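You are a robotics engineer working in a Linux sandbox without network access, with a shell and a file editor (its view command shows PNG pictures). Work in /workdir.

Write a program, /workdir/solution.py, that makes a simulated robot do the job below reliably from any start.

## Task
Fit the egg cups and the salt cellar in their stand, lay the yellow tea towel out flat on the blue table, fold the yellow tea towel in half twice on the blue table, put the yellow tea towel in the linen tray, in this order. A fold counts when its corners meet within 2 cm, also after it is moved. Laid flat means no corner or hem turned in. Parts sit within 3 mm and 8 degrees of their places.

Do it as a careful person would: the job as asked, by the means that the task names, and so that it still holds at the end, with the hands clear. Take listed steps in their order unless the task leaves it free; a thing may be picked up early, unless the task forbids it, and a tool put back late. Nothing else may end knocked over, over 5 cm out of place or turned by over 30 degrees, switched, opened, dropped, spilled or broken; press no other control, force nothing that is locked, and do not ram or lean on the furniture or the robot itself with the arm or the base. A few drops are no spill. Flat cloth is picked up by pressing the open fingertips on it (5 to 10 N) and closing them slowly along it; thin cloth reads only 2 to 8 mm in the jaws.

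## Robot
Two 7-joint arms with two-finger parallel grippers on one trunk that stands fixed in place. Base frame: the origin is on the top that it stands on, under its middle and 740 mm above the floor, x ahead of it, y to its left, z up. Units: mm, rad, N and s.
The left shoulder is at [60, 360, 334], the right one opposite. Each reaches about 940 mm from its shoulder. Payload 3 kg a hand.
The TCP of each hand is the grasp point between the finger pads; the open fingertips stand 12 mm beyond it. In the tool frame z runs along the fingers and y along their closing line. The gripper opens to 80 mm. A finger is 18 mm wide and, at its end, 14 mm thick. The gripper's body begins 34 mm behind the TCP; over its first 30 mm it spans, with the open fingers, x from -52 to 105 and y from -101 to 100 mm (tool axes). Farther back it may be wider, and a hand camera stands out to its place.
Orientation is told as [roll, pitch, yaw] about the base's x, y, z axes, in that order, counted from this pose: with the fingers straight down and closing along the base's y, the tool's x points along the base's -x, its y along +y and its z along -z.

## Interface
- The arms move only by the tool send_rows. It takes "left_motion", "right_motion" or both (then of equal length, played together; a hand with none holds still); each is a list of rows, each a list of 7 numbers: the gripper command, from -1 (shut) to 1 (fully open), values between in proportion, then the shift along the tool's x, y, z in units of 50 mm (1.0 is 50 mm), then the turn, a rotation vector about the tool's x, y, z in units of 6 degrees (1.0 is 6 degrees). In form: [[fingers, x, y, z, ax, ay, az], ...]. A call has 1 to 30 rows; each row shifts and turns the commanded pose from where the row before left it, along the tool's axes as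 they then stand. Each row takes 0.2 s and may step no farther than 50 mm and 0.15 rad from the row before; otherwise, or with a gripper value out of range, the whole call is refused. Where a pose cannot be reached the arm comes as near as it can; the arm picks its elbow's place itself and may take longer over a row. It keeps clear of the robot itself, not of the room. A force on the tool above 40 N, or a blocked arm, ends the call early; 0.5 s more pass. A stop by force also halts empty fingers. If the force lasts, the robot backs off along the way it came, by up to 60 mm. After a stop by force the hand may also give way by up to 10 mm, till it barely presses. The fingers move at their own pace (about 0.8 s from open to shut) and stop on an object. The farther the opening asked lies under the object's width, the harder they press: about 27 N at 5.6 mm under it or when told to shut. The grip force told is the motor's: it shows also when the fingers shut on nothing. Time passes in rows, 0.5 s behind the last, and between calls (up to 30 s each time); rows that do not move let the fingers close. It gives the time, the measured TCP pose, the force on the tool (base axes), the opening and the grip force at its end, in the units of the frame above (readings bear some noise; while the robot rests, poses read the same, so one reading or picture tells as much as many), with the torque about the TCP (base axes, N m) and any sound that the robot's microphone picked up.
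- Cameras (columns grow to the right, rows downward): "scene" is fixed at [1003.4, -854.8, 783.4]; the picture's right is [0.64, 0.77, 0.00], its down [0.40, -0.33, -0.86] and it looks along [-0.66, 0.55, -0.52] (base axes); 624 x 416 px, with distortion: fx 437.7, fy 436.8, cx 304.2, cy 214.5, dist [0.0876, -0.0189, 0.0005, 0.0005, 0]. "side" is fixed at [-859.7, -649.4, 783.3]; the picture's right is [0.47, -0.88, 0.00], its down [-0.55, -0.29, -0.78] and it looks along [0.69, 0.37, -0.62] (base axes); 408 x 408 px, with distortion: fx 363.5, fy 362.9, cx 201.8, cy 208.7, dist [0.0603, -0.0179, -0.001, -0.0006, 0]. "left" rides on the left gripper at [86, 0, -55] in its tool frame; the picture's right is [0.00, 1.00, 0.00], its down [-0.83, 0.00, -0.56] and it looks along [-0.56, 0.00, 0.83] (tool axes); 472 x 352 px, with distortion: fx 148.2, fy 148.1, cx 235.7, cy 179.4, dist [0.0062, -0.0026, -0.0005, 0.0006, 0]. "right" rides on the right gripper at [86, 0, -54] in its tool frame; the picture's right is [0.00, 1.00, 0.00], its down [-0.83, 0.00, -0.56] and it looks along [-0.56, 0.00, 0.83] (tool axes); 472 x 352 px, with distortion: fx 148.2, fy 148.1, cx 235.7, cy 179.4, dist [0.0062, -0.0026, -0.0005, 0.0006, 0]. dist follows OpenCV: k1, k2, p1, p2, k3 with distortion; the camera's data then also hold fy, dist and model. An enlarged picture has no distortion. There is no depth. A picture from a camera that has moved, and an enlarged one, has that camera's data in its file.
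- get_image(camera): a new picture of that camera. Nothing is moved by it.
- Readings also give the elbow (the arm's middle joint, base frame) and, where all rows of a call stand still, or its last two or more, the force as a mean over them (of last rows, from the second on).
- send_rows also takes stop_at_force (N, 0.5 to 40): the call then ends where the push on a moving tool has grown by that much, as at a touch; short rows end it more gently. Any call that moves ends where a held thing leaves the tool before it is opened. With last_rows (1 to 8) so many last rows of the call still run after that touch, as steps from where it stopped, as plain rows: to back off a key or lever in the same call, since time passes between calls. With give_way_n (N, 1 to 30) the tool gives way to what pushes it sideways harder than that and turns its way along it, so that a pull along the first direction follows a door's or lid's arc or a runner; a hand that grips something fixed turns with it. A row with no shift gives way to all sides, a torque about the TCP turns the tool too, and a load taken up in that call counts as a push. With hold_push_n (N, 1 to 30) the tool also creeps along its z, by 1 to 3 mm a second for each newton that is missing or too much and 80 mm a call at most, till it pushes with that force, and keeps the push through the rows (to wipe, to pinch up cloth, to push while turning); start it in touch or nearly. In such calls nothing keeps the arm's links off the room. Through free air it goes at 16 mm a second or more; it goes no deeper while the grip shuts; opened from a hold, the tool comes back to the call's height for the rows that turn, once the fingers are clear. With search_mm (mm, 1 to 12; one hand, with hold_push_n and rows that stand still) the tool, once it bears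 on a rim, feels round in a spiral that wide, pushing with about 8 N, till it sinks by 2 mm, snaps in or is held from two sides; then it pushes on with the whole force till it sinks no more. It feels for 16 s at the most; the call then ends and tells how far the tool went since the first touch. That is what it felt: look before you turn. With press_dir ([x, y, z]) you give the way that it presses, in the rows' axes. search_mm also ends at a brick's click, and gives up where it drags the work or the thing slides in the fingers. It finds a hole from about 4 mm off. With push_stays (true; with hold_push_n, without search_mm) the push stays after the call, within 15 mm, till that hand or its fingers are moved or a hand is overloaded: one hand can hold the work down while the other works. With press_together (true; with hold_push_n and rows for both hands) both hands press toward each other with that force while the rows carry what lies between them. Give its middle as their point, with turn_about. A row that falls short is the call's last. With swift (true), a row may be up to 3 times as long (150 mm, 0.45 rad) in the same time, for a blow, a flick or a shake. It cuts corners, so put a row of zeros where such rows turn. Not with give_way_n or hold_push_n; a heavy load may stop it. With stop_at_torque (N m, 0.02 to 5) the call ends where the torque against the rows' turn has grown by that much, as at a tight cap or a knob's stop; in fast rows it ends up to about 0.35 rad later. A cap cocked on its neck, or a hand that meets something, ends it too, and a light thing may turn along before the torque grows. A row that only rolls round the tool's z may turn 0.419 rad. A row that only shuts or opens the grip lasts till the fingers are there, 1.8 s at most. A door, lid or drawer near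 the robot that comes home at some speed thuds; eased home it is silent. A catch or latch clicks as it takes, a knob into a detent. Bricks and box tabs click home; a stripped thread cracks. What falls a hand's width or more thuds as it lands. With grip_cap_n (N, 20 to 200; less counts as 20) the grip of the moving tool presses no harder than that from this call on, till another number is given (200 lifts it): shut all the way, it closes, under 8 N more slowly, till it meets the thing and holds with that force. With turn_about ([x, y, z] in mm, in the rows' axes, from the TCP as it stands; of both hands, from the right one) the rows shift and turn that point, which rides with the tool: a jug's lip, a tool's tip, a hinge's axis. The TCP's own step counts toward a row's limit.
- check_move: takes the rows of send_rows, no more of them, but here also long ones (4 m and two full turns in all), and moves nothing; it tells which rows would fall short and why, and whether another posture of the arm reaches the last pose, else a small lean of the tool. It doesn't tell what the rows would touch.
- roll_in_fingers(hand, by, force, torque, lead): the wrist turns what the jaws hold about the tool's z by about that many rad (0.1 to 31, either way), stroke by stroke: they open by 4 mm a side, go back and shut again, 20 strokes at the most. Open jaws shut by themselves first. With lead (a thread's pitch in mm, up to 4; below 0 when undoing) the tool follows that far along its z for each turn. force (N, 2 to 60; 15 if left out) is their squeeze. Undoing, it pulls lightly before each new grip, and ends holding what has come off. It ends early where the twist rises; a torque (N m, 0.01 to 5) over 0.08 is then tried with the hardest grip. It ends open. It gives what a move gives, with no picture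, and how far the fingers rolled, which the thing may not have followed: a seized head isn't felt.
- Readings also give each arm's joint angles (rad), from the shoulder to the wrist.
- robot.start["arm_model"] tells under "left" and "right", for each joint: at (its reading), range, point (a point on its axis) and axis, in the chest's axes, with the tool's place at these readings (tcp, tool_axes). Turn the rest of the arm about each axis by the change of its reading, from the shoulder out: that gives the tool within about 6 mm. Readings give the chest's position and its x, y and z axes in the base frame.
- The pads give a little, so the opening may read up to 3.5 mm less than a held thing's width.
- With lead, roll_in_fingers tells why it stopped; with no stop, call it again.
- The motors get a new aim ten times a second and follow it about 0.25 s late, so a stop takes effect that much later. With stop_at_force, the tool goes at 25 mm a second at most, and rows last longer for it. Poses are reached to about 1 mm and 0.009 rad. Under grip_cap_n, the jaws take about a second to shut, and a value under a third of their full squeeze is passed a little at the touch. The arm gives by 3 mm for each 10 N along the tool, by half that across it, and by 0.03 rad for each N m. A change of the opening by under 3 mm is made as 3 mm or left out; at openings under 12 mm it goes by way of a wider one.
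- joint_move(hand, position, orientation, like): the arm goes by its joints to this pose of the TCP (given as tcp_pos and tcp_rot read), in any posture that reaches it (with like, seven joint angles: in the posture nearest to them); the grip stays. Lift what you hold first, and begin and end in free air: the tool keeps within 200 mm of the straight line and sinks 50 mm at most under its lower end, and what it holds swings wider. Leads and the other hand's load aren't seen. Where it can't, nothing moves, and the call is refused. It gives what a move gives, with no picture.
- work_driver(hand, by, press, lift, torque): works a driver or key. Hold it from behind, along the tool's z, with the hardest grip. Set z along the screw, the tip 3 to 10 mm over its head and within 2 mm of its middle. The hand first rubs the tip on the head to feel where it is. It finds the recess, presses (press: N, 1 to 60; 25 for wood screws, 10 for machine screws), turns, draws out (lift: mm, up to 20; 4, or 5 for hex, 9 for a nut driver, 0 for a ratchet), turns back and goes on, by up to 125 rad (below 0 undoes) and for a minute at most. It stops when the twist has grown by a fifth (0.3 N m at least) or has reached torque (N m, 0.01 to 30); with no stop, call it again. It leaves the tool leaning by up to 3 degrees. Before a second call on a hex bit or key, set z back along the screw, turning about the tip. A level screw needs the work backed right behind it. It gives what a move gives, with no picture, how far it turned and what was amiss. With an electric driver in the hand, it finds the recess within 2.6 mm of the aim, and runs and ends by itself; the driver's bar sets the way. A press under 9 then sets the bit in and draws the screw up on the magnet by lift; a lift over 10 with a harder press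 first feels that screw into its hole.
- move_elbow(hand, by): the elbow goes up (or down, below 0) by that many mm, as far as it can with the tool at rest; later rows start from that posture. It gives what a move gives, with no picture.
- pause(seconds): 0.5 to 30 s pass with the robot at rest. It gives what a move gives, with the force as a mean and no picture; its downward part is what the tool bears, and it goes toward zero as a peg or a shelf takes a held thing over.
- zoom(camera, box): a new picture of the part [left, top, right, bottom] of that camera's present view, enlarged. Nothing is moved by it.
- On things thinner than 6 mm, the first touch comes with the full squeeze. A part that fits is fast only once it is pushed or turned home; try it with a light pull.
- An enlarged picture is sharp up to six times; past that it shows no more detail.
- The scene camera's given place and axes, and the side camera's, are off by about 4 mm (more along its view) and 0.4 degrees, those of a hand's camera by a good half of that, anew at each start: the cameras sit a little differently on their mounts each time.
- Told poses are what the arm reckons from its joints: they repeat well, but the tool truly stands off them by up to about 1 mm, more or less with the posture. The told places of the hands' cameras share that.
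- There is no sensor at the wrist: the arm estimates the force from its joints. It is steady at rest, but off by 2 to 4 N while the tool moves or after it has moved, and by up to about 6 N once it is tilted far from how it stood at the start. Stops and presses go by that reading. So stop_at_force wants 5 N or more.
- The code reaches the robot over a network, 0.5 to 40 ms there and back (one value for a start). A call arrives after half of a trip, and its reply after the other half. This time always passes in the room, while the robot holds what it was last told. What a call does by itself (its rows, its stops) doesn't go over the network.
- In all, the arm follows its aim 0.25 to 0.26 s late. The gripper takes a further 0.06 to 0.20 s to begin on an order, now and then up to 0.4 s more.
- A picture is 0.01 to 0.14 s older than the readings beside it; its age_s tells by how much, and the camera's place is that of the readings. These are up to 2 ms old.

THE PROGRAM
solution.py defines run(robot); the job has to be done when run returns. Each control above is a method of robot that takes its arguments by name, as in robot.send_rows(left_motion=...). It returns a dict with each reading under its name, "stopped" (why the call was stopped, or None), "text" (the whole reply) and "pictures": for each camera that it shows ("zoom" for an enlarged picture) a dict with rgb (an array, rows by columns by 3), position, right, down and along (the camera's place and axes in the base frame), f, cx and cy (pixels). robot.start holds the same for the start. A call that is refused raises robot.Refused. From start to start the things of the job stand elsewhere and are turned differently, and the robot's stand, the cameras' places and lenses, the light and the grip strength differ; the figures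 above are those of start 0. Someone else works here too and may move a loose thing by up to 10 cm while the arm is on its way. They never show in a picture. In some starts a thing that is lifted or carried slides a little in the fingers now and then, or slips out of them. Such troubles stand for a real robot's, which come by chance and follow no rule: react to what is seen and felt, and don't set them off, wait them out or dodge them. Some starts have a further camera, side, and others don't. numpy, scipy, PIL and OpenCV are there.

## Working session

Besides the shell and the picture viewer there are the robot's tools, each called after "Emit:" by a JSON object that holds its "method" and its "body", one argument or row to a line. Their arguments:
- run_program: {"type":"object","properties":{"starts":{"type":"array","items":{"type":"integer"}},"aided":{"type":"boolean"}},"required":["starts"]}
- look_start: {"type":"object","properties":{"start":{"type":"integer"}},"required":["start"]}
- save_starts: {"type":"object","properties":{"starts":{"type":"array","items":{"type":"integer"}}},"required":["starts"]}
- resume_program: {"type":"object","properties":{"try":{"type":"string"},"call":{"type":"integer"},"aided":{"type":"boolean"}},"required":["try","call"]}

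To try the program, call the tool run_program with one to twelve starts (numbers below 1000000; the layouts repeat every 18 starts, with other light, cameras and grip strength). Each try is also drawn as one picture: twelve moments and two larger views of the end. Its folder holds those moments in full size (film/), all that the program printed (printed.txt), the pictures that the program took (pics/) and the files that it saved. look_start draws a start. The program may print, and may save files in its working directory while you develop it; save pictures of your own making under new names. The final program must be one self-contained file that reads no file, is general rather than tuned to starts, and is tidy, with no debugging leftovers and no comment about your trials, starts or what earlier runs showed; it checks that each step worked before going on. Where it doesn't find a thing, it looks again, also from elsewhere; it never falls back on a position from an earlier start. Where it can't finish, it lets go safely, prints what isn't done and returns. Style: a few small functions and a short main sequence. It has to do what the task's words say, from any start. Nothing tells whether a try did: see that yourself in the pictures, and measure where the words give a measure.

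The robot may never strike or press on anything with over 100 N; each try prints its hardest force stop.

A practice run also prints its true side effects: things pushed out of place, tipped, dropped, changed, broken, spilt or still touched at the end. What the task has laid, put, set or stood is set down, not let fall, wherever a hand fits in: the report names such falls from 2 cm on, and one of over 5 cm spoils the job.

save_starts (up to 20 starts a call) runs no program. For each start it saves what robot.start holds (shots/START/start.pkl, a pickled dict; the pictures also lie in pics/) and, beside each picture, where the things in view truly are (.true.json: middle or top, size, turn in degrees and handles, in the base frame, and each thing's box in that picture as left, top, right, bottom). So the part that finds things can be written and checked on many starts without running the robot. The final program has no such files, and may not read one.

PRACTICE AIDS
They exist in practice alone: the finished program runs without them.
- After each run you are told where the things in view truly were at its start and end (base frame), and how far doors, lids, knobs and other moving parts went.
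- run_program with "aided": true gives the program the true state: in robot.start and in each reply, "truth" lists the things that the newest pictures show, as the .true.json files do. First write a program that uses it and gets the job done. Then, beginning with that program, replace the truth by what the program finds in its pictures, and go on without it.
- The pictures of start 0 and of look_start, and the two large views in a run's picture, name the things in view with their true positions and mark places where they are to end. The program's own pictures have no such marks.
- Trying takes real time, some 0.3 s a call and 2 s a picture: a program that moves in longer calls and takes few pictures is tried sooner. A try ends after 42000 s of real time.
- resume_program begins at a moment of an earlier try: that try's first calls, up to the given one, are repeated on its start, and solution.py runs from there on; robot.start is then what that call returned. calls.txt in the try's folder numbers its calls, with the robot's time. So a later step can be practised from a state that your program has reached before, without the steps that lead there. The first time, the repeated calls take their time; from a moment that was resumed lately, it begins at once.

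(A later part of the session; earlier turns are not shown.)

```bash
cd /workdir/dev; cat parts/f1_tray.py; sed -n 1,330p parts/f2_towel.py
```

```text
# ---------------------------------------------------------------- moving the tray

TRAY_ASIDE = np.array([180.0, 508.0, 0.0])
TRAY_FLOOR = 5.0


def see_tray(rig, table):
    """Looks down on the tray, from further places if it is not where it was."""
    centre, angle = table.tray
    for spot in (centre, (150.0, 380.0), (150.0, 150.0)):
        if hover(rig, table, "left", np.maximum(spot, (120, 0)), 350, -np.pi / 2):
            view = look(rig, "left", square(table.at(spot), 260, 15))
            found = TRAY.fit([view], table.at(centre), angle + table.angle)
            if found[2] < 0.6:
                found = TRAY.find([view], lambda grid, _: length(table.of(grid) - centre) < 170)
            if found[2] > 0.4:
                table.tray = table.of(found[0]), wrap(found[1] - table.angle, angle, np.pi)
                return view
    raise Trouble("the tray is not to be seen")


def rim_poses(table, places):
    """The left hand's poses on the rim of a long side while the tray goes through places: x, y and turn."""
    options = []
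    for turn, pitch, along in itertools.product((0.0, np.pi), (0.0, 0.15, -0.2, -0.4), (0.0, 40.0, 80.0)):
        points = table.at([place[:2] + turned((along, -113.0), place[2]) for place in places])
        yaws = places[:, 2] + table.angle + turn
        middles = bearing("left", points) - 0.785
        yaws = yaws + 2 * np.pi * np.round((middles - yaws).mean() / (2 * np.pi))
        poses = np.array([pitched(point, 29.0, yaw, pitch) for point, yaw in zip(points, yaws)])
        crowding = 45 - gap(hand_balls(poses[:, :3], axes_of(poses)), np.vstack([MAST_BALLS, foot_balls("left")]))
        cost = strain("left", poses) + np.maximum(0, crowding) + 200 * np.maximum(0, abs(yaws - middles) - 2.4)
        options.append((cost.max() + 20 * abs(pitch) + along / 10, poses))
    return min(options, key=lambda option: option[0])[1]


def slide_tray(rig, table, *places):
    """Takes the tray by its rim and slides it through places, as often as it takes to get it to the last one."""
    hand = "left"
    rest(rig, table, "right")
    for _ in range(5):
        see_tray(rig, table)
        miss = np.r_[table.tray] - places[-1]
        if length(miss[:2]) < 15 and abs(miss[2]) < 0.08:
            return
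        places = places if length(miss[:2]) > 60 else places[-1:]
        corners = np.array([np.r_[table.tray], *places])
        way = np.vstack([np.linspace(a, b, 4, endpoint=False) for a, b in zip(corners, corners[1:])] + [corners[-1]])
        poses = rim_poses(table, way)
        joints, costs = present_space(rig, table, hand).best_postures(shifted(poses[0], dz=100)[None, None])
        if not np.isfinite(costs[0]) or not travel(rig, table, hand, joints[0]):
            break
        poses[:, 3] += wrap(poses[0, 3], rig.aim[hand][3]) - poses[0, 3]
        rig.opening[hand] = 32.0
        rig.go({hand: [shifted(poses[0], dz=23)]}, step=18.0)
        if not rig.move({hand: [poses[0]]}, stop_at_force=10.0):
            rig.grip([hand], 0.0)
            if rig.holds(hand):
                rig.move({hand: list(poses[1:])}, step=16.0)
                table.tray = (way[k := length(poses - rig.aim[hand]).argmin(), :2], way[k, 2])
            rig.aim[hand] = rig.measured(hand)
            rig.grip([hand], 20.0)
        rig.rise([hand], 130, step=26.0)
    raise Trouble("the tray cannot be brought to its place")


# ---------------------------------------------------------------- seeing the towel

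TOWEL = np.array([351.0, 511.0])
FRONT, MIDDLE = TABLE_HALF[0], 100.0
EDGE_BLUR = 4.5
# Whether the towel is taken by its far corners, and whether it is then laid inward; the two together turn it over.
RELAYS = 2 * [(True, False), (False, True)] + [(True, True)] + 2 * [(True, False), (False, True)]


class Patch:
    """The points of the table's frame that the towel covers. Corners go: near left, far left, far right, near right."""

    def __init__(self, grid, mask, colour):
        self.points = grid[mask]
        self.area = mask.sum() * (grid[1, 0, 0] - grid[0, 0, 0]) ** 2
        if self.area < 1500:
            raise Trouble("the towel is not to be seen")
        rim = mask & ~ndimage.binary_erosion(mask)
        kernel = disc(int(36 / (grid[1, 0, 0] - grid[0, 0, 0]))).astype(np.float32)
        cover = cv2.filter2D(mask.astype(np.float32), -1, kernel / kernel.sum(), borderType=cv2.BORDER_CONSTANT)
        self.edge, self.angles = grid[rim], 2 * np.pi * cover[rim]
        self.tips = np.array([self.farthest(way) for way in QUARTERS])
        self.turn = angle_of(across(self.tips[2:].sum(0) - self.tips[:2].sum(0)))
        self.corners = np.array([self.corner(tip, way) for tip, way in zip(self.tips, QUARTERS)])
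        self.near, self.far = self.corners[[0, 3]].mean(0), self.corners[[1, 2]].mean(0)
        slope = np.dot(np.dstack(np.gradient(ndimage.gaussian_filter(colour[..., 1], 1)))[mask], [1, 1j])
        self.weave = slope ** 4 / np.maximum(abs(slope), 1e-6) ** 2

    def farthest(self, way, sharpness=0.0, foot=None):
        """The end that lies farthest along a way, with a gain for being pointed; given an arm's foot, within its reach."""
        beyond = 0.0 if foot is None else np.maximum(0, abs(length(self.edge - foot) - 470) - 280)
        return self.edge[np.argmax(self.edge @ unit(way) - sharpness * self.angles - 3 * beyond)]

    def corner(self, tip, way):
        """Where the two edges beside a tip would meet."""
        local = turned(self.edge - tip, -self.turn) * way
        beside = (local > -20) & (abs(local[:, ::-1] + 55) < 30)
        return tip + turned(way * (local * beside).sum(0) / np.maximum(beside.sum(0), 1), self.turn)

    def inward(self, tip):
        return unit(self.points[length(self.points - tip) < 50].mean(0) - tip)

    def brink(self, point, inward):
        """Where the line along which a way leads in through a point crosses the edge."""
        beside = self.edge[abs((self.edge - point) @ across(inward)) < 10] - point
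        return point + inward * np.percentile((beside @ inward)[beside @ inward < 40], 50)

    def checks(self, point):
        """The way that the checks run round a point, as a complex number of four times that angle."""
        return np.exp(1j * np.angle(self.weave[length(self.points - point) < 42].sum()))

    def misfit(self, size):
        """How far the corners lie from those of such a rectangle."""
        corners, ideal = self.corners - self.corners.mean(0), QUARTERS * size / 2
        turn = np.arctan2((across(ideal) * corners).sum(), (ideal * corners).sum())
        return length(turned(ideal, turn) - corners).max()

    def is_flat(self):
        sides = length(self.corners - np.roll(self.corners, 1, axis=0))
        whole = length(self.tips - self.corners).max() < 9.5 and (sides > np.tile(TOWEL[::-1], 2) - 12).all()
        return whole and self.area > 0.95 * TOWEL.prod() and self.misfit(TOWEL) < 9 and self.tips[:, 0].max() < FRONT - 4


def towel_in(views, table):
    grid = lattice((-160, -330), (FRONT - 1, 560), 2.0)
    colour, seen = top_view(views, lifted(table.at(grid), 3.0))
    free = seen & (inside(grid, *table.tray, TRAY_HALF) < -5) & (inside(table.at(grid), *table.stand, STAND.half) < -8)
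    yellow = (free & (colour[..., 1] > 0.6) & (colour[..., 2] > 0.25)).astype(np.uint8)
    cloth = (free & (colour[..., 1] > 0.25)).astype(np.uint8) & cv2.dilate(yellow, disc(14))
    return Patch(grid, main_part(cv2.morphologyEx(cloth, cv2.MORPH_OPEN, disc(1)), yellow), colour)


def front_edge(view, table):
    """A point of the table's front edge, from where a view shows it bare; or None."""
    grid = lattice((FRONT - 26, -260), (FRONT + 26, 460), 1.0)[:, ::6]
    colour, seen = view.sample(lifted(table.at(grid)))
    grid, warmth = grid[:, seen.all(0)], colour[:, seen.all(0), 1]
    inner, outer = warmth[:6].mean(0), warmth[-6:].mean(0)
    bare = (inner < inner.min(initial=0.1) + 0.15) & (outer > inner + 0.35)
    if bare.sum() > 6:
        widths = np.clip((outer - warmth)[:, bare] / (outer - inner)[bare], 0, 1).sum(0)
        return np.median(grid[0, bare] + np.outer(widths - EDGE_BLUR, (1, 0)), axis=0)
    return None


def towel_on_table(rig, table, hands=HANDS):
    """The towel, as those hands see it from where they are."""
    views = []
    for h in hands:
        y = table.of(rig.aim[h])[1]
        field = [(x, y + SIDE[h] * dy) for x in (-110, 400) for dy in (-215 if len(hands) > 1 else -290, 150)]
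        views.append(look(rig, h, lifted(table.at(field))))
        views[-1].position[:2] -= turned(rig.camera_error[h], rig.aim[h][3])
    points = [point for point in (front_edge(view, table) for view in views) if point is not None]
    if len(points) == 2 and points[0][1] - points[1][1] > 300:
        table.set_front(*points)
    return towel_in(views, table)


def check_cameras(rig, table):
    """Finds how far off the hands' cameras see the towel under them, from two looks with a quarter turn between."""
    first = dict(rig.aim)
    windows = {h: lifted(lattice(p[:2] - 60, p[:2] + 60, 1.0), 3.0) for h, p in first.items()}

    def checks():
        return {h: look(rig, h, w[::20, ::20].reshape(-1, 3)).sample(w)[0][..., 1].copy() for h, w in windows.items()}

    before = checks()
    rig.go({h: [table.pose(h, table.of(p), p[2], p[3] - table.angle + np.pi / 2)] for h, p in first.items()})
    for h, after in checks().items():
        match = cv2.matchTemplate(after, before[h][14:-14, 14:-14], cv2.TM_CCOEFF_NORMED)
        weights = np.maximum(0, match - match.max() + 0.02)
        shift = turned(np.array(ndimage.center_of_mass(weights)) - 14, -first[h][3])
        if match.max() > 0.7:
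            rig.camera_error[h] = -(shift + across(shift)) / 2
    rig.go({h: [p] for h, p in first.items()})


def survey(rig, table, hands=HANDS, middle=MIDDLE):
    """Looks down on the towel from over its two ends."""
    lift(rig, table, hands, 130)
    goals = {h: table.pose(h, (190, middle + 215 * SIDE[h]), 300, -SIDE[h] * np.pi / 2) for h in hands}
    for h in hands:
        if length(rig.aim[h][:2] - goals[h][:2]) > 450 or length(rig.aim[h][4:]) > 0.3:
            hover(rig, table, h, table.of(goals[h]), 300, -SIDE[h] * np.pi / 2)
    rig.go({h: [goal] for h, goal in goals.items()})
    rig.raise_elbows(hands)
    for h in hands:
        straighten(rig, table, h)
    return towel_on_table(rig, table, hands)


def towel_in_heap(rig, table):
    """The towel as the right hand sees it beside the table."""
    grid = lattice((-400, -1300), (420, -450), 3.0)
    colour, seen = look(rig, "right").sample(lifted(table.at(grid), 6.0))
    colour = colour - np.median(colour[seen], axis=0) * [0, 1, 1]
    yellow = (seen & (colour[..., 1] > 0.05) & (colour[..., 2] > 0.2)).astype(np.uint8)
    yellow = cv2.morphologyEx(yellow, cv2.MORPH_OPEN, disc(1))
    return Patch(grid, main_part(cv2.morphologyEx(yellow, cv2.MORPH_CLOSE, disc(6)), yellow), colour)


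# ---------------------------------------------------------------- handling the towel

def pinch(rig, table, spots, opening, layers=1, roll=0.0, sweep=0.0, wary=False, rise=39.0):
    """Presses the open fingertips on the cloth, closes them slowly and lifts it a little. Tells which hands missed.

    Each hand has a spot: its point, and the way along which it closes. With roll, the finger that this way
    points from is the lower one; with sweep, the other one does that much more of the closing. Fingers that have
    shut while rubbing on the table often hold feebly, and are shut anew just above it.
    """
    poses, above, drift = {}, {}, {}
    for h, (point, way) in spots.items():
        yaw = wrap(angle_of(way) + np.pi / 2, rig.aim[h][3] - table.angle, np.pi)
        poses[h], above[h] = table.pose(h, point, 15, yaw), [table.pose(h, point, 100, yaw)]
        poses[h][2] = tip_drop(poses[h]) + 3.0 + 1.2 * layers
        poses[h][4:] += roll * way @ table.axes
        drift[h] = lifted(sweep / 2 * way @ table.axes)
        rig.opening[h] = opening
    rig.go(above)
    rig.raise_elbows(poses)
    if wary:
        rig.move({h: [p] for h, p in poses.items()}, stop_at_force=10.0)
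    else:
        rig.go({h: [shifted(p, dz=25)] for h, p in poses.items()}, step=20.0)
        rig.move({h: [p] for h, p in poses.items()}, step=6.0)
    for depth in (2.3, 1.2, 0.6):
        rig.press(poses, depth)
        if not rig.jaws({h: [*np.linspace(rig.opening[h], min(rig.opening[h], 12), 7)[1:], 0, 0] for h in poses}, drift):
            break
    rig.opening.update(dict.fromkeys(poses, 0.0))
    rig.rise(poses, 3)
    for _ in range(2):
        slack = [h for h in poses if rig.width(h) > 1.2 and not rig.holds(h, 12.0)]
        if slack:
            rig.jaws({h: [rig.width(h) + 4.5] for h in slack})
            rig.grip(slack, 0.0)
    rig.rise(poses, rise)
    return [h for h in poses if not rig.holds(h, 2.8)]


def pinch_tip(rig, table, hand, patch, tip, depth, wish):
    """Takes a pointed end of the towel by one of its two hems, with the hand's heading as near to a wish as may be."""
    inward, angle = patch.inward(tip), patch.angles[length(patch.edge - tip).argmin()]
    point = np.minimum(tip + depth * inward, (FRONT - 12, table.tray[0][1] - TRAY_HALF[1] - 48))
    yaws = [angle_of(inward) + side * angle / 2 + back for side in (-1, 1) for back in (0, np.pi)]
    yaw = min(yaws, key=lambda y: strain(hand, table.pose(hand, point, 15, y)) + abs(wrap(y - wish)))
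    way = across(heading(yaw)) * np.sign(across(heading(yaw)) @ inward)
    rig.opening[hand] = 50.0
    rig.go({hand: [table.pose(hand, point, 130, yaw)]})
    return not pinch(rig, table, {hand: (point, way)}, 50.0, roll=0.025)


def take_tip(rig, table, hand, way, middle, patch=None, toward=None):
    """Takes the end of the towel that lies farthest along a way, a little deeper after each miss."""
    for depth in (24.0, 28.0, 33.0, 39.0):
        patch = patch or survey(rig, table, [hand], middle)
        tip = patch.farthest(way, 22.0, table.of(SHOULDER[hand]))
        if pinch_tip(rig, table, hand, patch, tip, depth, -SIDE[hand] * np.pi / 2 if toward is None else angle_of(toward - tip)):
            return
        let_go(rig, table, [hand])
        patch = None
    raise Trouble("a corner of the towel cannot be picked up")


def hold(rig, table):
    """The middle, the span and the turn of the line between the hands."""
    left, right = table.of(rig.aim["left"]), table.of(rig.aim["right"])
    return (left + right) / 2, length(left - right), wrap(angle_of(left - right) - np.pi / 2)


def check_hold(rig, hands=HANDS):
    if not all(rig.holds(h) for h in hands):
        raise Trouble("the towel slipped out of the fingers")


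def stretch(rig, table, most):
    """Draws the hands apart till the towel is taut. Tells their span."""
    centre, span, turn = hold(rig, table)
    z = rig.aim["left"][2]
    rig.move({h: [p] for h, p in table.pair(centre, span + 10, z, turn).items()}, step=3.0)
    rig.move({h: [p] for h, p in table.pair(centre, most, z, turn).items()}, step=10.0, stop_at_force=6.0)
    check_hold(rig)
    return hold(rig, table)[1]


def lay(rig, table, span, profile, y=MIDDLE, step=32.0):
    """Takes the hands, side by side, through a list of x and z."""
    follow(rig, [table.pair(np.array([x, y]), span, z) for x, z in profile], step)
    check_hold(rig)


def let_go(rig, table, hands=HANDS, opening=40.0, away=(0.0, 0.0)):
    """Lowers the hands that hold the towel, opens them, draws them away and lifts them."""
    held = [h for h in hands if rig.holds(h) and rig.aim[h][2] > 46]
    if held:
        rig.go({h: [np.r_[p[:3], rig.aim[h][3], p[4:]]] for h in held
                for p in [table.pose(h, table.of(rig.aim[h]), 45, rig.aim[h][3] - table.angle)]}, step=30.0)
    rig.grip(hands, opening)
    if any(away):
        rig.shift(hands, *np.array(away) @ table.axes, 15, step=24.0)
    lift(rig, table, hands, 130)


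# ---------------------------------------------------------------- laying the towel out

def fetch_towel(rig, table):
    """Takes the towel from its heap, by the end that is nearest to the blue table, and draws it onto that."""
    hand = "right"
    foot = table.of(SHOULDER[hand])
    for attempt in range(6):
        spot = np.array([20.0 - 60 * (attempt % 3), -830.0])
        if not hover(rig, table, hand, spot, 330, angle_of(spot - foot)):
            continue
        heap = towel_in_heap(rig, table)
        from_middle = heap.edge - heap.points.mean(0)
        awkward = np.maximum(0, abs(length(heap.edge - foot) - 450) - 220)
        tip = heap.edge[np.argmax(length(from_middle) + 0.6 * from_middle @ unit((1.0, 1.0)) - 3 * awkward)]
        inward = heap.inward(tip)
        point = tip + (24 + 8 * attempt) * inward
        radial = angle_of(point - foot)
        yaw = radial + np.clip(wrap(angle_of(inward) - radial, 0, np.pi), -0.6, 0.6)
        rig.go({hand: [table.pose(hand, point, 170, yaw)]})
        if not pinch(rig, table, {hand: (point, across(heading(yaw)))}, 56.0, layers=2, wary=True) and carry_over(rig, table):
            return let_go(rig, table, [hand], 80.0, (-45.0, 0.0))
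        rig.grip([hand], 56.0)
        lift(rig, table, [hand], 200)
    raise Trouble("the towel cannot be picked up")


def carry_over(rig, table):
    """Lifts the towel clear of everything, and draws it over the front edge. Tells whether it came off its heap."""
    hand = "right"
    out, radius = heading(bearing(hand, rig.aim[hand])), length(rig.aim[hand][:2] - SHOULDER[hand][:2])
    lift(rig, table, [hand], 200)
    rig.go({hand: [pose(SHOULDER[hand][:2] + out * r, z, rig.aim[hand][3], out * lean)
                   for r, z, lean in ((max(340, radius - 60), 480, 0.1), (400, 740, 0.5))]})
    if not rig.holds(hand):
        return False
    rig.raise_elbows([hand])
    swing(rig, hand, table.pose(hand, (FRONT + 45, -70), 700, 1.2, True), 440, 750)
    rig.go({hand: [table.pose(hand, xy, z, 1.2, z > 100) for xy, z in
                   (((FRONT + 55, 120), 450), ((FRONT + 50, 150), 330), ((60, 50), 300), ((25, 40), 130))]}, step=42.0)
    check_hold(rig, [hand])
    return True


def lay_flaps(rig, table, span):
    """Lays the towel down as it hangs between two ends, drawing it in over the front edge to spread its flaps."""
    lay(rig, table, span - 12, [(FRONT + 45, 370), (FRONT + 45, 175), (FRONT - 15, 150), (120, 75), (65, 60)], MIDDLE - 10)
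    rig.raise_elbows()


def find_tail(rig, table):
    """The end of the towel that trails from the left hand, or None if it hangs too short for the right one."""
    with contextlib.suppress(Trouble):
        tail = survey(rig, table, ["right"], 235.0)
        if tail.points[:, 1].min() < 215:
            return tail
    return None


def hold_corners(rig, table, patch, way):
    """Gets opposite corners into the hands and tells their span: the hanging towel's lowest point is a corner."""
    for attempt in range(5):
        if patch.farthest(way, 22.0)[1] < -20:
            rest(rig, table, "right")
        else:
            rig.go({"right": [table.pose("right", (230, -260), 330, np.pi / 2, True)]})
        take_tip(rig, table, "left", way, 0.0, patch)
        lift(rig, table, ["left"], 150)
        rig.go({"left": [table.pose("left", xy, z, -1.0, True) for xy, z in (((200, 60), 480), ((230, -40), 670))]})
        rig.raise_elbows(["left"])
        rig.go({"left": [table.pose("left", xy, z, -1.0, True) for xy, z in (((235, -50), 610), ((130, 350), 340))]}, 40.0)
        check_hold(rig, ["left"])
        tail = find_tail(rig, table)
        if tail is None:
            rest(rig, table, "right")
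            rig.go({"left": [table.pose("left", xy, z, -1.0, True) for xy, z in (((200, -40), 340), ((200, 230), 110))]}, 40.0)
            let_go(rig, table, ["left"])
            patch, way = survey(rig, table), (0.25, -1.0)
            continue
        take_tip(rig, table, "right", (0.25, -1.0), 235.0, tail)
        lift(rig, table, ["right"], 120)
        follow(rig, [table.pair(np.array([190.0, MIDDLE]), 320, 370)])
        rig.raise_elbows()
        span = stretch(rig, table, 580)
        if span > 550:
```

```bash
cd /workdir/dev; sed -n 330,601p parts/f2_towel.py
```

```text
        if span > 550:
            return span
        lay_flaps(rig, table, span)
        let_go(rig, table)
        patch, way = survey(rig, table), (1.0, 0.3 - 0.6 * (attempt % 2))
    raise Trouble("two corners of the towel cannot be got")


def hold_long_edge(rig, table, span):
    """Lays the towel down as it hangs from its diagonal, and takes the upper of its two flaps by the long edge."""
    lay_flaps(rig, table, span)
    patch = towel_in(fixed_views(rig, square(table.at((220, MIDDLE)), 230, 0)), table)
    ways = {h: (0.9, 0.45 * SIDE[h]) for h in HANDS}
    tips = {h: patch.farthest(ways[h], 22.0) for h in HANDS}
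    overlap = patch.checks((tips["left"] + tips["right"]) / 2 - [130, 0])
    hand = min(HANDS, key=lambda h: abs(patch.checks(tips[h] - [48, -14 * SIDE[h]]) - overlap))
    let_go(rig, table, [hand])
    take_tip(rig, table, hand, ways[hand], MIDDLE, toward=table.of(rig.aim[OTHER[hand]]))
    check_hold(rig)


def lay_out(rig, table, inward):
    """Lets the towel hang from the long edge between the hands, and lays it down by drawing it along."""
    lift(rig, table, HANDS, 90)
    follow(rig, [table.pair(np.array([200.0, MIDDLE]), min(hold(rig, table)[1], 430), 390)])
    rig.raise_elbows()
    span = stretch(rig, table, 496) - 14
    if span < 405:
        raise Trouble("the hands do not hold the long edge of the towel")
    if inward:
        lay(rig, table, span, [(FRONT + 50, 390), (FRONT + 50, 190), (FRONT - 15, 165), (85, 60), (40, 30), (25, 22)])
    else:
        lay(rig, table, span, [(0, 390), (-20, 355), (30, 318), (292, 50), (320, 22)])
    rig.grip(HANDS, 30.0)
    rig.rise(HANDS, 30)


def pinch_corners(rig, table, patch, far):
    """Takes the two near or the two far corners. A hand that misses looks again and tries a little farther in."""
    ends = dict(zip(HANDS, (1, 2) if far else (0, 3)))
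    along = unit(patch.tips[ends["right"]] - patch.tips[ends["left"]])
    inward, hands = across(along) * (-1 if far else 1), HANDS
    for deeper in (0, 5, 12):
        spots = {h: (patch.tips[ends[h]] + SIDE[h] * along * (14 + deeper) + inward * (21 + deeper), inward) for h in hands}
        rig.go({h: [table.pose(h, spots[h][0], 130, angle_of(along * SIDE[h]))] for h in hands})
        hands = pinch(rig, table, spots, 50.0 + deeper, roll=0.025)
        if not hands:
            return True
        let_go(rig, table, hands)
        patch = survey(rig, table, hands)
    let_go(rig, table)
    return False


def press_corners(rig, table, patch):
    """Strokes down the corners that curl up, from within. Tells whether there were any."""
    curled = length(patch.tips - patch.corners) > 5
    for ends in ((1, 2), (0, 3)):
        paths = {h: [table.pose(h, patch.corners[k] + turned(unit(QUARTERS[k]), patch.turn) * out, 15, -SIDE[h] * np.pi / 2)
                     for out in (-52, -18, -6)] for h, k in zip(HANDS, ends) if curled[k]}
        for h, path in paths.items():
            rig.opening[h] = 0.0
            for p, z in zip(path, (11, 9, 3.5)):
                p[2] = tip_drop(p) + z
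        if paths:
            rig.go({h: [table.pose(h, table.of(path[0]), 100, -SIDE[h] * np.pi / 2)] for h, path in paths.items()})
            rig.go({h: path[:1] for h, path in paths.items()}, step=22.0)
            rig.move({h: path[1:] for h, path in paths.items()}, step=7.0)
            rig.press(paths, 1.2)
            rig.rise(paths, 35)
            rig.opening.update(dict.fromkeys(paths, 40.0))
            lift(rig, table, paths, 130)
    return curled.any()


def flatten(rig, table, patch, way):
    """Lays the towel out flat, however it lies on the table. The edge that trails comes out best, so they take turns."""
    if patch.area < 0.85 * TOWEL.prod() or patch.misfit(TOWEL) > 45:
        hold_long_edge(rig, table, hold_corners(rig, table, patch, way))
        lay_out(rig, table, True)
    patch = survey(rig, table)
    if patch.area > 0.8 * TOWEL.prod():
        check_cameras(rig, table)
        patch = towel_on_table(rig, table)
    for far, inward in RELAYS:
        if patch.is_flat() or patch.area < 0.8 * TOWEL.prod():
            break
        if pinch_corners(rig, table, patch, far):
            lay_out(rig, table, inward)
        patch = survey(rig, table)
        if not patch.is_flat() and patch.misfit(TOWEL) < 14 and press_corners(rig, table, patch):
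            patch = survey(rig, table)
    if not patch.is_flat():
        raise Trouble("the towel does not lie flat")
    return patch


# ---------------------------------------------------------------- folding the towel and putting it away

# What shows on the table of the folded towel, whose open edge stands over the table's.
ONCE_FOLDED, TWICE_FOLDED = np.array([226.0, 357.0]), np.array([212.0, 182.0])
IN_TRAY = np.array([255.0, 178.0])
TRAY_BEHIND = np.array([8.0, 95.0, np.pi / 2])


def pinch_middle(rig, table, patch):
    """Takes the flat towel by the line that halves it, with the left hand near and the right one far."""
    way, hands = unit(patch.far - patch.near), HANDS
    ends = {"left": patch.brink(patch.near, way), "right": patch.brink(patch.far, -way)}
    follow(rig, [table.pair((patch.near + patch.far) / 2, TOWEL[0] - 28, 200, turn) for turn in (0.4, 0.8, 1.2, 1.57)])
    for inset in (14, 18, 22):
        hands = pinch(rig, table, {h: (ends[h] + SIDE[h] * inset * way, across(way)) for h in hands}, 58.0)
        if not hands:
            return
        let_go(rig, table, hands, 58.0)
    raise Trouble("the towel cannot be picked up by its middle")


def hang_over_edge(rig, pair, centre, turn, z, y):
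    """Takes the towel, hanging, out beyond the front edge, and turns it to face that. pair gives the hands' poses."""
    rig.raise_elbows()
    out = np.array([FRONT + 55, y])
    follow(rig, [pair(centre + (out - centre) * k * k, z, turn * (1 - k)) for k in np.linspace(0, 1, 7)[1:]], 40.0)
    rig.raise_elbows()
    check_hold(rig)


def fold_once(rig, table, patch):
    """Lets the towel hang from its middle, and draws it in over the front edge till just its open edge stands over."""
    pinch_middle(rig, table, patch)
    (centre, span, turn), y = hold(rig, table), max(table.of(holes_of(table.stand, CUP))[:, 1].max() + 292, -10.0)

    def pair(xy, z, turn):
        return table.pair(xy, span + 2, z, turn)

    follow(rig, [pair(centre, z, turn) for z in (128, 300)])
    hang_over_edge(rig, pair, centre, turn, 300, y)
    lay(rig, table, span + 2, [(FRONT + 55, 135), (FRONT - 10, 110), (235, 55), (183, 30), (163, 22)], y, 28.0)
    rig.grip(HANDS, 24.0)
    rig.shift(HANDS, *-36 * table.axes[0], 14, step=10.0)
    patch = survey(rig, table, middle=y + 10)
    if patch.misfit(ONCE_FOLDED) > 10 or length(patch.corners[:2] - patch.corners[:1:-1]).max() > 366:
        raise Trouble("the first fold is not true")
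    return patch


def edge_pose(table, x, y, z, opening):
    """A pose of the right hand from beyond the front edge, with the tip of its lower finger at that point."""
    xy = table.at((FRONT + x, y))
    p = pose(xy, z, wrist_yaw("right", xy, np.pi / 2 + table.angle), -0.8 * table.axes[0])
    return shifted(p, *axes_of(p) @ [0.0, opening / 2, -12.0])


def grip_edge(rig, table, y):
    """Takes all the layers of the edge that stands over, by their faces."""
    hand = "right"
    joints, costs = present_space(rig, table, hand).best_postures(edge_pose(table, 30, y, 90, 80)[None, None])
    if not np.isfinite(costs[0]) or not travel(rig, table, hand, joints[0]):
        raise Trouble("the right arm cannot get to the table's edge")
    rig.opening[hand] = 80.0
    rig.go({hand: [edge_pose(table, 62, y, 15, 80)]})
    rig.go({hand: [edge_pose(table, x, y, -38, 80) for x in (50, 10)]}, step=15.0)
    rig.go({hand: [edge_pose(table, x, y, z, 80) for x, z in ((8, 3), (0, 8))]}, step=6.0)
    rig.jaws({hand: [70, 60, 50, 40, 30, 20, 12]}, {hand: axes_of(rig.aim[hand])[:, 1] / 2})
    rig.grip([hand], 0.0)


def take_right_edge(rig, table, patch, layers, inset):
    """Takes the folded towel by its right edge. The left hand scoops up the corner at which the fold ties its layers."""
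    for deeper in (0, 4, -2, 8):
        rest(rig, table, "right")
        far, near = patch.corners[2:]
        along = unit(far - near)
        point = patch.brink(near + 22 * along, across(along)) + (9 + deeper) * across(along)
        rig.go({"left": [table.pose("left", point, 200, 0.0)]})
        if not pinch(rig, table, {"left": (point, across(along))}, 42.0, layers, roll=0.09, sweep=-1.0, rise=17.0):
            grip_edge(rig, table, far[1] + inset)
            break
        let_go(rig, table, ["left"], 24.0)
        patch = survey(rig, table, middle=patch.near[1])
    check_hold(rig)
    return patch


def fold_again(rig, table, patch):
    """Carries the right edge of the doubled towel over onto its left one; the right hand turns over with it."""
    near_left, far_left, _, near_right = take_right_edge(rig, table, patch, 2, 18.0).corners
    first = dict(rig.aim)
    ends = {"left": lifted(near_left + (table.of(first["left"]) - near_right) * [1, -1] + (0, 23), 22.0),
            "right": (table.of(first["right"])[0] + near_left[0] - near_right[0] + 3, far_left[1] - 13, 20.0)}
    shares = np.linspace(0, 1, 13)[1:]
    arch = 150 * (1 - abs(2 * shares - 1) ** 1.4) ** (1 / 1.4)
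    paths = {}
    for h, lean in (("left", (0.0, 0.0)), ("right", (-0.65, 0.2))):
        last = pose(table.at(ends[h][:2]), ends[h][2], first[h][3], np.array(lean) @ table.axes)
        paths[h] = first[h] + shares[:, None] * (last - first[h])
        paths[h][:, 2] += arch * (0.92 if h == "left" else 1.0)
    paths["right"][:, 3] -= np.interp(shares, (0, 0.2, 0.7, 1), (0, 1.1, 1.7, 2.7))
    rig.go(paths, 24.0)
    check_hold(rig)
    rig.jaws({"left": [24.0], "right": [16.0]})
    away = np.r_[45 * table.axes[0], 15.0, 0.0, 0.25 * table.axes[0]]
    rig.go({"right": [rig.aim["right"] + away], "left": [shifted(rig.aim["left"], dz=30)]}, 14.0)
    rest(rig, table, "left")
    return twice_folded(rig, table)


def twice_folded(rig, table):
    patch = survey(rig, table)
    if patch.misfit(TWICE_FOLDED) > 13:
        raise Trouble("the second fold is not true")
    return patch


def load_tray(rig, table):
    """Brings the tray up behind the folded towel, lets that hang from its fold and draws it in over the rim."""
    slide_tray(rig, table, (135.0, 430.0, 0.1), (128.0, 425.0, 1.4), (45.0, 408.0, 1.4), (12.0, 260.0, 1.5), TRAY_BEHIND)
    take_right_edge(rig, table, twice_folded(rig, table), 3, 22.0)
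    (centre, span, turn), (middle, angle) = hold(rig, table), table.tray

    def pair(xy, z, turn):
        way = heading(np.pi / 2 + turn)
        lean = np.interp(z, (35, 90, 225), (0.22, 0.32, 0.5)) * (way + 0.9 * across(way))
        return {"left": table.pose("left", xy + way * (span - 5) / 2, z, turn - np.pi / 2, True, -0.2 * way),
                "right": table.pose("right", xy - way * (span - 5) / 2, z, turn, True, lean)}

    follow(rig, [pair(centre + (-20, 70), 225, turn)], 30.0)
    hang_over_edge(rig, pair, centre + (-20, 70), turn, 225, middle[1] + 13)
    follow(rig, [pair((x, middle[1] + 13), z, 0.0) for x, z in ((FRONT + 55, 93), (FRONT - 10, 75), (270, 55), (190, 60))], 28.0)
    follow(rig, [pair(middle + turned((13.0, inward), angle), z, angle - np.pi / 2)
                 for inward, z in ((-145, 75), (-80, 85), (20, 70), (60, 48), (73, 34))], 20.0)
    check_hold(rig)
    rig.jaws({"left": [30.0], "right": [64.0]})
    rig.rise(HANDS, 100)


def towel_in_tray(view, table):
    """The towel in and round the tray, in the tray's frame. It is told from the wood by being lighter."""
    grid = lattice(-TRAY_HALF - 60, TRAY_HALF + 60, 1.5)
    colour, seen = top_view([view], lifted(table.at(table.tray[0] + turned(grid, table.tray[1])), TRAY_FLOOR + 4))
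    green, warm = colour[..., 0] + colour[..., 2] / 3, seen & (colour[..., 1] > 0.25)
    yellow = cv2.morphologyEx((warm & (colour[..., 1] > 0.6) & (colour[..., 2] > 0.5)).astype(np.uint8), cv2.MORPH_OPEN, disc(3))
    wood = warm & (inside(grid, 0, 0, TRAY_HALF) > 0) & (cv2.dilate(yellow, disc(12)) == 0)
    light = warm & (green > (np.median(green[yellow > 0]) + np.median(green[wood])) / 2) if yellow.any() else yellow > 0
    cloth = (light.astype(np.uint8) | yellow) & cv2.dilate(yellow, disc(30))
    return Patch(grid, main_part(cv2.morphologyEx(cloth, cv2.MORPH_OPEN, disc(2)), yellow), colour)


def check_tray(rig, table):
    rest(rig, table, "right")
    patch = towel_in_tray(see_tray(rig, table), table)
    if (abs(patch.points) > TRAY_HALF - 3).any() or patch.misfit(IN_TRAY) > 11:
        raise Trouble("the towel does not lie folded within the tray")


def empty_tray(rig, table):
    """Draws the towel out of the tray, if it is there, and leaves it on the table."""
    for _ in range(3):
        rest(rig, table, "right")
        view = see_tray(rig, table)
        try:
            points = towel_in_tray(view, table).points
        except Trouble:
            return
        points = points[(abs(points) < TRAY_HALF - 35).all(1)]
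        if len(points) < 100:
            return
        point = table.tray[0] + turned(nearest(points, points.mean(0)), table.tray[1])
        rig.go({"left": [table.pose("left", point, 170, -np.pi / 2)]})
        if not pinch(rig, table, {"left": (point, np.array([1.0, 0.0]))}, 50.0, layers=6, wary=True):
            rig.go({"left": [table.pose("left", xy, z, -np.pi / 2, True) for xy, z in ((point, 480), ((290, -60), 480), ((290, -60), 130))]})
        let_go(rig, table, ["left"])
```

```bash
cd /workdir/dev; cat parts/d_table.py parts/e2_parts.py
```

```text
# ---------------------------------------------------------------- the table

TABLE_HALF = np.array([375.0, 625.0])
TRAY_HALF = np.array([162.5, 117.5])
TABLE = Box(TABLE_HALF, (-25.0, 0.0), False)
TRAY = Box(TRAY_HALF, (12.0, 30.0), True)
STAND = Box((66.0, 66.0), (0.0, 16.0), True)


def tip_drop(p):
    """How far the fingertips stand under the TCP."""
    return 12 * np.cos(length(p[..., 4:])) + 9 * np.sin(abs(dot(p[..., 4:], heading(p[..., 3]))[..., 0]))


def strain(hand, poses):
    """By how much poses leave the arm too folded, too stretched, or with its elbow far behind the shoulder."""
    along = axes_of(poses)[..., 2]
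    flange = poses[..., :3] - HAND * along - SHOULDER[hand]
    wrist = flange - WRIST * unit(flange - dot(flange, along) * along)
    span = length(wrist)
    bend = np.arccos(np.clip((span ** 2 + 327 ** 2 - 393 ** 2) / (654 * span), -1, 1))
    elbow = 327 * np.cos(np.arctan2(wrist[..., 2], length(wrist[..., :2])) + bend)
    return np.maximum(0, np.maximum(236 - span, span - 675)) + np.maximum(0, -110 - elbow)


class Table:
    """The blue table, with a frame of its own: x toward its front edge, y along it to the left."""

    def __init__(self, centre, angle):
        self.centre, self.angle = np.asarray(centre, float), angle
        self.obstacles = MAST_BALLS
        self.tray = self.stand = None
        self.eased = 0.0

    @property
    def axes(self):
        return np.array([heading(self.angle), across(heading(self.angle))])

    def set_front(self, left, right):
        """Moves the frame a little, so that the front edge goes through two of its points."""
        middle, way = self.at((left + right) / 2), (left - right) @ self.axes
        self.angle = angle_of(-across(way))
        self.centre = middle - np.array([TABLE_HALF[0], (left[1] + right[1]) / 2]) @ self.axes

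    def at(self, xy):
        return self.centre + np.asarray(xy, float) @ self.axes

    def of(self, point):
        return (np.asarray(point, float)[..., :2] - self.centre) @ self.axes.T

    def pose(self, hand, xy, z, yaw, free=False, lean=(0.0, 0.0)):
        """A pose with no more lean, beside the given one, than the arm needs: along its heading or, if free, along the arm."""
        xy = self.at(xy)
        yaw = wrist_yaw(hand, xy, yaw + self.angle)
        leans = np.arange(-0.62 - min(z, 200) / 500, 0.36 + min(z, 400) / 450, 0.02).round(2)
        leans = np.r_[0.0, leans]
        poses = np.tile(pose(xy, z, yaw), (len(leans), 1))
        poses[:, 4:] = leans[:, None] * heading(bearing(hand, xy) if free else yaw) + np.asarray(lean) @ self.axes
        crowding = np.maximum(0, 8 - gap(hand_balls(poses[:, :3], axes_of(poses)), self.obstacles))
        return poses[np.argmin(strain(hand, poses) + 3 * crowding + 10 * abs(leans))]

    def pair(self, centre, span, z, turn=0.0):
        """Poses of the hands face to face: side by side, or after a quarter turn with the left one nearer."""
        way = heading(np.pi / 2 + turn) * span / 2
        poses = {h: self.pose(h, centre + SIDE[h] * way, z, turn - SIDE[h] * np.pi / 2, z > 100) for h in HANDS}
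        return {h: p if span > 260 or p[4:].any() else np.r_[p[:4], 0.08 * heading(p[3])] for h, p in poses.items()}


def find_table(rig):
    """The table, on which both arms stand, and the tray on it."""
    views = [View(picture, rig.state, name if name in HANDS else None) for name, picture in rig.robot.start["pictures"].items()]
    centre, angle, _ = TABLE.find(views, lambda grid, angle: np.minimum(
        *[inside(SHOULDER[h][:2], grid, angle, TABLE_HALF) for h in HANDS]) > 20)
    table = Table(centre, angle)
    centre, angle, _ = TRAY.find(views, lambda grid, _: inside(table.of(grid), 0, 0, TABLE_HALF) > 100)
    table.tray = table.of(centre), wrap(angle - table.angle, 0, np.pi)
    return table


def follow(rig, pairs, step=48.0):
    rig.go({h: [pair[h] for pair in pairs] for h in pairs[0]}, step)


def lift(rig, table, hands, z, step=48.0):
    """Takes hands straight up, if they are lower than that."""
    low = [h for h in hands if rig.aim[h][2] < z - 1]
    poses = {h: table.pose(h, table.of(rig.aim[h]), z, rig.aim[h][3] - table.angle) for h in low}
    if low:
        rig.go({h: [np.r_[p[:3], rig.aim[h][3], p[4:]]] for h, p in poses.items()}, step)


def swing(rig, hand, goal, radius, z):
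    """Takes a hand to a pose on an arc round its own foot."""
    start = rig.aim[hand]
    first, last = bearing(hand, start), bearing(hand, goal)
    shares = np.linspace(0, 1, int(abs(last - first) / 0.45) + 2)[1:-1]
    lean = np.clip((z - 450) / 550, 0, 0.55)
    arc = [pose(SHOULDER[hand][:2] + heading(b) * radius, z, start[3] + (goal[3] - start[3]) * k, heading(b) * lean)
           for k, b in zip(shares, first + (last - first) * shares)]
    rig.go({hand: arc + [goal]})
    rig.raise_elbows([hand])


def top_view(views, points):
    """The colours at a grid of points, each from the views that look down on it most steeply, less the table's."""
    total, weights = 0.0, 1e-12
    for view in views:
        colour, seen = view.sample(points)
        if seen.sum() > 50:
            bare = seen & (colour[..., 1] < np.percentile(colour[seen, 1], 15) + 0.1)
            weight = seen * unit(view.position - points)[..., 2] ** 12
            total, weights = total + weight[..., None] * (colour - np.median(colour[bare], axis=0)), weights + weight
    return (total / np.atleast_3d(weights) + np.zeros(points.shape)).astype(np.float32), weights > 1e-9


def disc(radius):
    return cv2.getStructuringElement(cv2.MORPH_ELLIPSE, (2 * radius + 1, 2 * radius + 1))


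def main_part(mask, weights):
    """The connected part of a mask that has the most weight, with its holes filled."""
    labels, count = ndimage.label(mask)
    if not count:
        return mask > 0
    return ndimage.binary_fill_holes(labels == 1 + np.argmax(ndimage.sum(weights, labels, range(1, count + 1))))


# ---------------------------------------------------------------- seeing the cups and the salt cellar

def probe(view, grid, floor, offsets):
    """The colours at points set off from a grid: away from the camera, to its left and up. Also, where all are seen."""
    away = unit(grid - view.position[:2])[..., None, :]
    offsets = np.asarray(offsets, float)
    points = grid[..., None, :] + away * offsets[:, :1] + across(away) * offsets[:, 1:2]
    colour, seen = view.sample(lifted(points, floor + offsets[:, 2]))
    return colour, seen.all(-1)


def rings(radii, z, angles):
    return np.vstack([lifted(radius * heading(angles), z) for radius in radii])


def evenly(scores):
    """The mean of scores, less something for their being uneven."""
    return np.maximum(0, scores.mean(-1) - scores.std(-1) / 2)


def cup_score(view, grid, floor):
    """How much each point looks like the place of an egg cup: a white rim that is darker within."""
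    colour, seen = probe(view, grid, floor, rings((17.5, 21.5, 26), 52, np.arange(12) * np.pi / 6))
    inner, rim, outer = np.split(colour, 3, axis=-2)
    paler = np.tanh(np.minimum(rim[..., 0] - inner[..., 0], length((rim - outer)[..., :2])) / 0.2)
    return np.where(seen, evenly(paler) * (abs(rim[..., 1:].mean(-2)).max(-1) < 0.4), np.nan)


def salt_score(view, grid, floor):
    """How much each point looks like the place of the salt cellar: a barrel, bluer than the table, under a metal cap."""
    barrel = [(-14, 0, 33), (-13, 0, 43), (-12, 0, 51), (-10, 7, 48), (-10, -7, 48), (-11, 8, 38), (-11, -8, 38)]
    beside = [(0, v, z) for v in (-19, 19) for z in (22, 32, 42)]
    foot_and_cap = [(-19, 0, 0), (-16, 9, 0), (-16, -9, 0), (-11, 0, 62), (-9, 6, 61), (-9, -6, 61)]
    colour, seen = probe(view, grid, floor, barrel + beside + foot_and_cap)
    around = colour[..., 7:, 1].reshape(*seen.shape, 4, 3).mean(-1).min(-1, keepdims=True)
    around = np.minimum(around, np.percentile(view.colour[..., 1], 20) + 0.1 + 0.3 * (floor > 0))
    return np.where(seen, np.tanh((around - colour[..., :7, 1]).mean(-1) / 0.3), np.nan)


def flanks(outline, out):
    """Points that far outside a part's outline: along it from its foot, to the side, and toward the camera."""
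    return np.array([(z, side * (radius + out), 0.0) for z, radius in outline for side in (-1, 1)])


def hoop(z, radius):
    """Such points round the side of a part that faces the camera."""
    return np.insert(radius * heading(np.pi / 2 + np.linspace(-0.9, 0.9, 5)), 0, z, axis=1)


def contrast(first, second, enough):
    return np.tanh(length((first - second)[..., :2] * [0.5, 1.0]) / enough)


def warmer(first, second):
    return np.tanh((first - second)[..., 1] / 0.35)


def lying_cup_score(colours):
    """How much the colours at such points look like an egg cup: a white bowl with a blue band, and a foot."""
    outline = ((3, 15.5), (25, 16), (31, 19), (37, 20.5))
    inner = colours(flanks(outline, -4))
    edges = contrast(inner, colours(flanks(outline, 4)), 0.25) * (abs(inner[..., 1]) < 0.5)
    return evenly(edges) * np.maximum(0, warmer(colours(hoop(37, 20.5)), colours(hoop(44.5, 22))).mean(-1))


def lying_salt_score(colours):
    """How much the colours at such points look like the salt cellar: a blue barrel that ends in a grey dome."""
    outline = ((4, 12.5), (18, 14), (32, 14.5), (52, 11.5))
    inner = colours(flanks(outline, -3.5))
    barrel = evenly(warmer(colours(flanks(outline, 3.5)), inner)) * (inner[..., 1].mean(-1) < -0.35)
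    foot = warmer(*[colours([(z, 0, -12), (z, 0, 12)]).max(-2) for z in (-3, 3)])
    neck = warmer(colours(hoop(61, 11)), colours(hoop(53, 11.5))).mean(-1)
    dome = contrast(*[colours(lifted(radius * heading(np.linspace(-1.2, 1.2, 7)) + [59, 0])) for radius in (8, 14)], 0.15)
    return barrel * 0.2 * (1 + foot + neck + 2 * evenly(dome))


def axis_of(lie):
    """The axis of a part that lies. A lie is its middle, the heading from its foot to its top, and the rise of that."""
    return lifted(heading(lie[..., 3]) * np.cos(lie[..., 4:]), np.sin(lie[..., 4]))


@dataclasses.dataclass(eq=False)
class Kind:
    """A kind of part: how it is told and how surely, where it is gripped, its radii, and how it comes to lie."""
    name: str
    score: object
    lying_score: object
    doubt: float
    height: float
    grip: float
    opening: float
    radius: float
    foot: float
    hole: float
    lying_height: float
    lying_rise: float

    def find(self, views, grid, floor):
        """The points of a grid where such a part stands in all the views that show them; the plainest first."""
        maps = np.array([self.score(view, grid, floor) for view in views])
        found = []
        for view, scores in zip(views, np.nan_to_num(maps)):
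            while scores.max() > 0.45:
                near = length(grid - grid.reshape(-1, 2)[scores.argmax()])
                weights = np.maximum(0, scores - 0.85 * scores.max()) * (near < 15)
                xy = (grid * weights[..., None]).sum((0, 1)) / weights.sum()
                support = np.nanmean([scores.max(), *maps[:, near < 12].max(-1)])
                if support > 0.45:
                    found.append((support - length(xy - view.position[:2]) / 3000, xy))
                scores[near < 46] = 0
        return [xy for _, xy in sorted(found, key=lambda sighting: -sighting[0])]

    def rate(self, view, lies):
        """How much a view shows such a part in these lies; NaN where it cannot tell."""
        axis = axis_of(lies)
        side = unit(np.cross(axis, lies[..., :3] - view.position))
        frame = np.stack([axis, side, np.cross(axis, side)], -2)

        def colours(points):
            colour, seen = view.sample(lies[..., None, :3] + (np.array(points) - [self.height / 2, 0, 0]) @ frame)
            return np.where(seen[..., None], colour, np.nan)

        return self.lying_score(colours)

    def find_lying(self, views, grid, floor):
        """The lies in which such a part shows at points of a grid; the plainest first."""
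        middles = lifted(grid, floor + self.lying_height)
        busy = ndimage.morphological_gradient(top_view(views, middles)[0][..., 1], 9) > 0.3
        lies = np.stack([lifted(lifted(middles, turn), self.lying_rise) for turn in YAWS], -2)
        maps = np.zeros((len(views), *lies.shape[:-1]))
        maps[:, busy] = [self.rate(view, lies[busy]) for view in views] if busy.any() else 0
        scores = ndimage.maximum_filter(np.nan_to_num(maps), (1, 3, 3, 1)).sum(0) / np.maximum(np.isfinite(maps).sum(0), 2)
        found = []
        while scores.max() > (0.22 if self is CUP else 0.3):
            found.append(lies.reshape(-1, 5)[scores.argmax()])
            scores[length(grid - found[-1][:2]) < 36] = 0
        return found

    def fit_lying(self, views, guess):
        """The lie, near a guess or its reverse, that fits the views best, and how plainly it shows in them."""
        lies = guess + np.outer((0, np.pi), (0, 0, 0, 1, 0))
        for spread in (1.0, 0.6, 0.4, 0.25, 0.15, 0.08):
            lies = RANDOM.choice(lies, 8000) + RANDOM.normal(size=(8000, 5)) * spread * [10, 10, 6, 0.3, 0.3]
            scores = np.nan_to_num([self.rate(view, lies) for view in views]).mean(0)
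            lies = lies[np.argsort(-scores)[:50]]
        return np.median(lies[np.cos(lies[:, 3] - lies[0, 3]) > 0], axis=0), scores.max()


CUP = Kind("an egg cup", cup_score, lying_cup_score, doubt=4.5, height=52.0, grip=45.0, opening=66.0,
           radius=24.0, foot=16.0, hole=17.5, lying_height=19.0, lying_rise=0.12)
SALT = Kind("the salt cellar", salt_score, lying_salt_score, doubt=7.0, height=70.0, grip=62.0, opening=52.0,
            radius=16.0, foot=12.5, hole=14.0, lying_height=14.0, lying_rise=-0.08)
STAND_TOP, HOLE_FLOOR = 16.0, 8.0
OUTLOOKS = [("right", 0.0), ("right", -0.9), ("right", 1.2), ("left", 0.0), ("left", -1.1), ("right", 0.5), ("right", -0.45)]


def round_edge(view, guess, reach, z, radius, spread, weights=None):
    """The middle of a round edge, told from its side toward the camera: by any change, or by these weights of colour."""
    grid = lattice(guess - reach, guess + reach, reach / 24)
    colour, _ = probe(view, grid, z, rings((radius - 0.5, radius + 0.5), 0, np.pi + np.linspace(-spread, spread, 25)))
    change = np.subtract(*np.split(colour, 2, axis=-2))
    scores = np.tanh((length(change[..., :2]) if weights is None else change @ weights) / 0.15).mean(-1)
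    return grid.reshape(-1, 2)[ndimage.gaussian_filter(scores, 1).argmax()]


def square(xy, reach, z):
    return lifted(xy + QUARTERS * reach, z)


def holes_of(stand, kind):
    centre, angle = stand
    return centre + turned(QUARTERS * 40 if kind is CUP else np.zeros((1, 2)), angle)


def nearest(points, xy):
    return points[np.argmin(length(points - xy))]


class Part:
    """A part that stands on a floor of some height or, with a lie, has fallen over."""

    def __init__(self, kind, xy, floor=0.0, lie=None):
        self.kind, self.xy, self.floor, self.lie = kind, xy, floor, lie

    def along(self, z):
        """The point of its axis that far from its foot."""
        if self.lie is None:
            return lifted(self.xy, self.floor + z)
        return self.lie[:3] + (z - self.kind.height / 2) * axis_of(self.lie)

    def balls(self):
        radius = self.kind.radius
        return np.array([(*self.along(z), radius) for z in (radius, self.kind.height + 3 - radius)])


class Setting:
    """The stand and the parts that sit in it, stand elsewhere or have fallen over, as far as the views show them."""

    def __init__(self, table, views, salt_seated):
        def off_tray(points):
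            return inside(table.of(points), *table.tray, TRAY_HALF) < -20

        def add(candidates, count):
            for part in candidates:
                apart = all(length(part.xy - p.xy) > 35 + 8 * (part.lie is not None and part.kind is p.kind) for p in parts)
                if sum(p.kind is part.kind for p in parts) < count and off_tray(part.xy) and apart:
                    parts.append(part)

        *self.stand, plain = STAND.find(views, lambda g, _: (inside(table.of(g), 0, 0, TABLE_HALF) > 40) & off_tray(g))
        grid = table.at(lattice((-260, -615), (370, 200), 2.0))
        parts = [Part(SALT, self.stand[0], HOLE_FLOOR)] if salt_seated else []
        add(self.standing(CUP, views, grid), 4)
        if len(views) > 2:
            add(self.lying(CUP, views, grid[::2, ::2]), 4)
            add(self.lying(SALT, views, grid[::2, ::2]), 1)
        add(self.standing(SALT, views, grid), 1)
        self.seated = [p for p in parts if p.floor == HOLE_FLOOR]
        self.fallen = [p for p in parts if p.lie is not None]
        self.loose = [p for p in parts if p not in self.seated + self.fallen]
        self.whole = plain > 0.3 and len(parts) == 5

    def on_stand(self, points):
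        return inside(points, *self.stand, STAND.half) > 0

    def standing(self, kind, views, grid):
        for xy in kind.find(views, grid, HOLE_FLOOR * self.on_stand(grid)[..., None]):
            seated = length(holes_of(self.stand, kind) - xy).min() < kind.doubt + 4
            yield Part(kind, xy, HOLE_FLOOR if seated else STAND_TOP * self.on_stand(xy))

    def lying(self, kind, views, grid):
        return [Part(kind, lie[:2], lie=lie) for lie in kind.find_lying(views, grid, STAND_TOP * self.on_stand(grid))]

    def others(self, part=None):
        return [p for p in self.seated + self.fallen + self.loose if p is not part]

    def things(self, but=None):
        return [p.balls() for p in self.others(but)]

    def hole_for(self, part):
        """The free hole that is nearest to a part on the stand, else to the right arm's foot; or None."""
        free = [hole for hole in holes_of(self.stand, part.kind) if all(length(hole - p.xy) > 38 for p in self.others(part))]
        return nearest(np.array(free), part.xy if part.floor else SHOULDER["right"][:2]) if free else None


def survey_parts(rig, table, attempt, salt_seated):
    """Looks at the parts from more and more sides, till all are found. Only a close look tells if the salt sits well."""
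    field = [(x, y) for x in (-150 - 50 * bool(attempt), 380) for y in (-600, 150 * bool(attempt))]
    field, views = lifted(table.at(field)), []
    for k in np.roll(range(len(OUTLOOKS)), attempt // 2):
        hand, turn = OUTLOOKS[k]
        foot = table.of(SHOULDER[hand])
        way = angle_of(np.array([100.0, -200.0]) - foot) + turn
        rest(rig, table, OTHER[hand])
        if hover(rig, table, hand, foot + 310 * heading(way), 380, way + np.pi):
            views.append(look(rig, hand, field))
            setting = Setting(table, views, salt_seated)
            if setting.whole and (not attempt or not setting.loose or len(views) > 2):
                return setting
    return Setting(table, views + fixed_views(rig, field), salt_seated)
```

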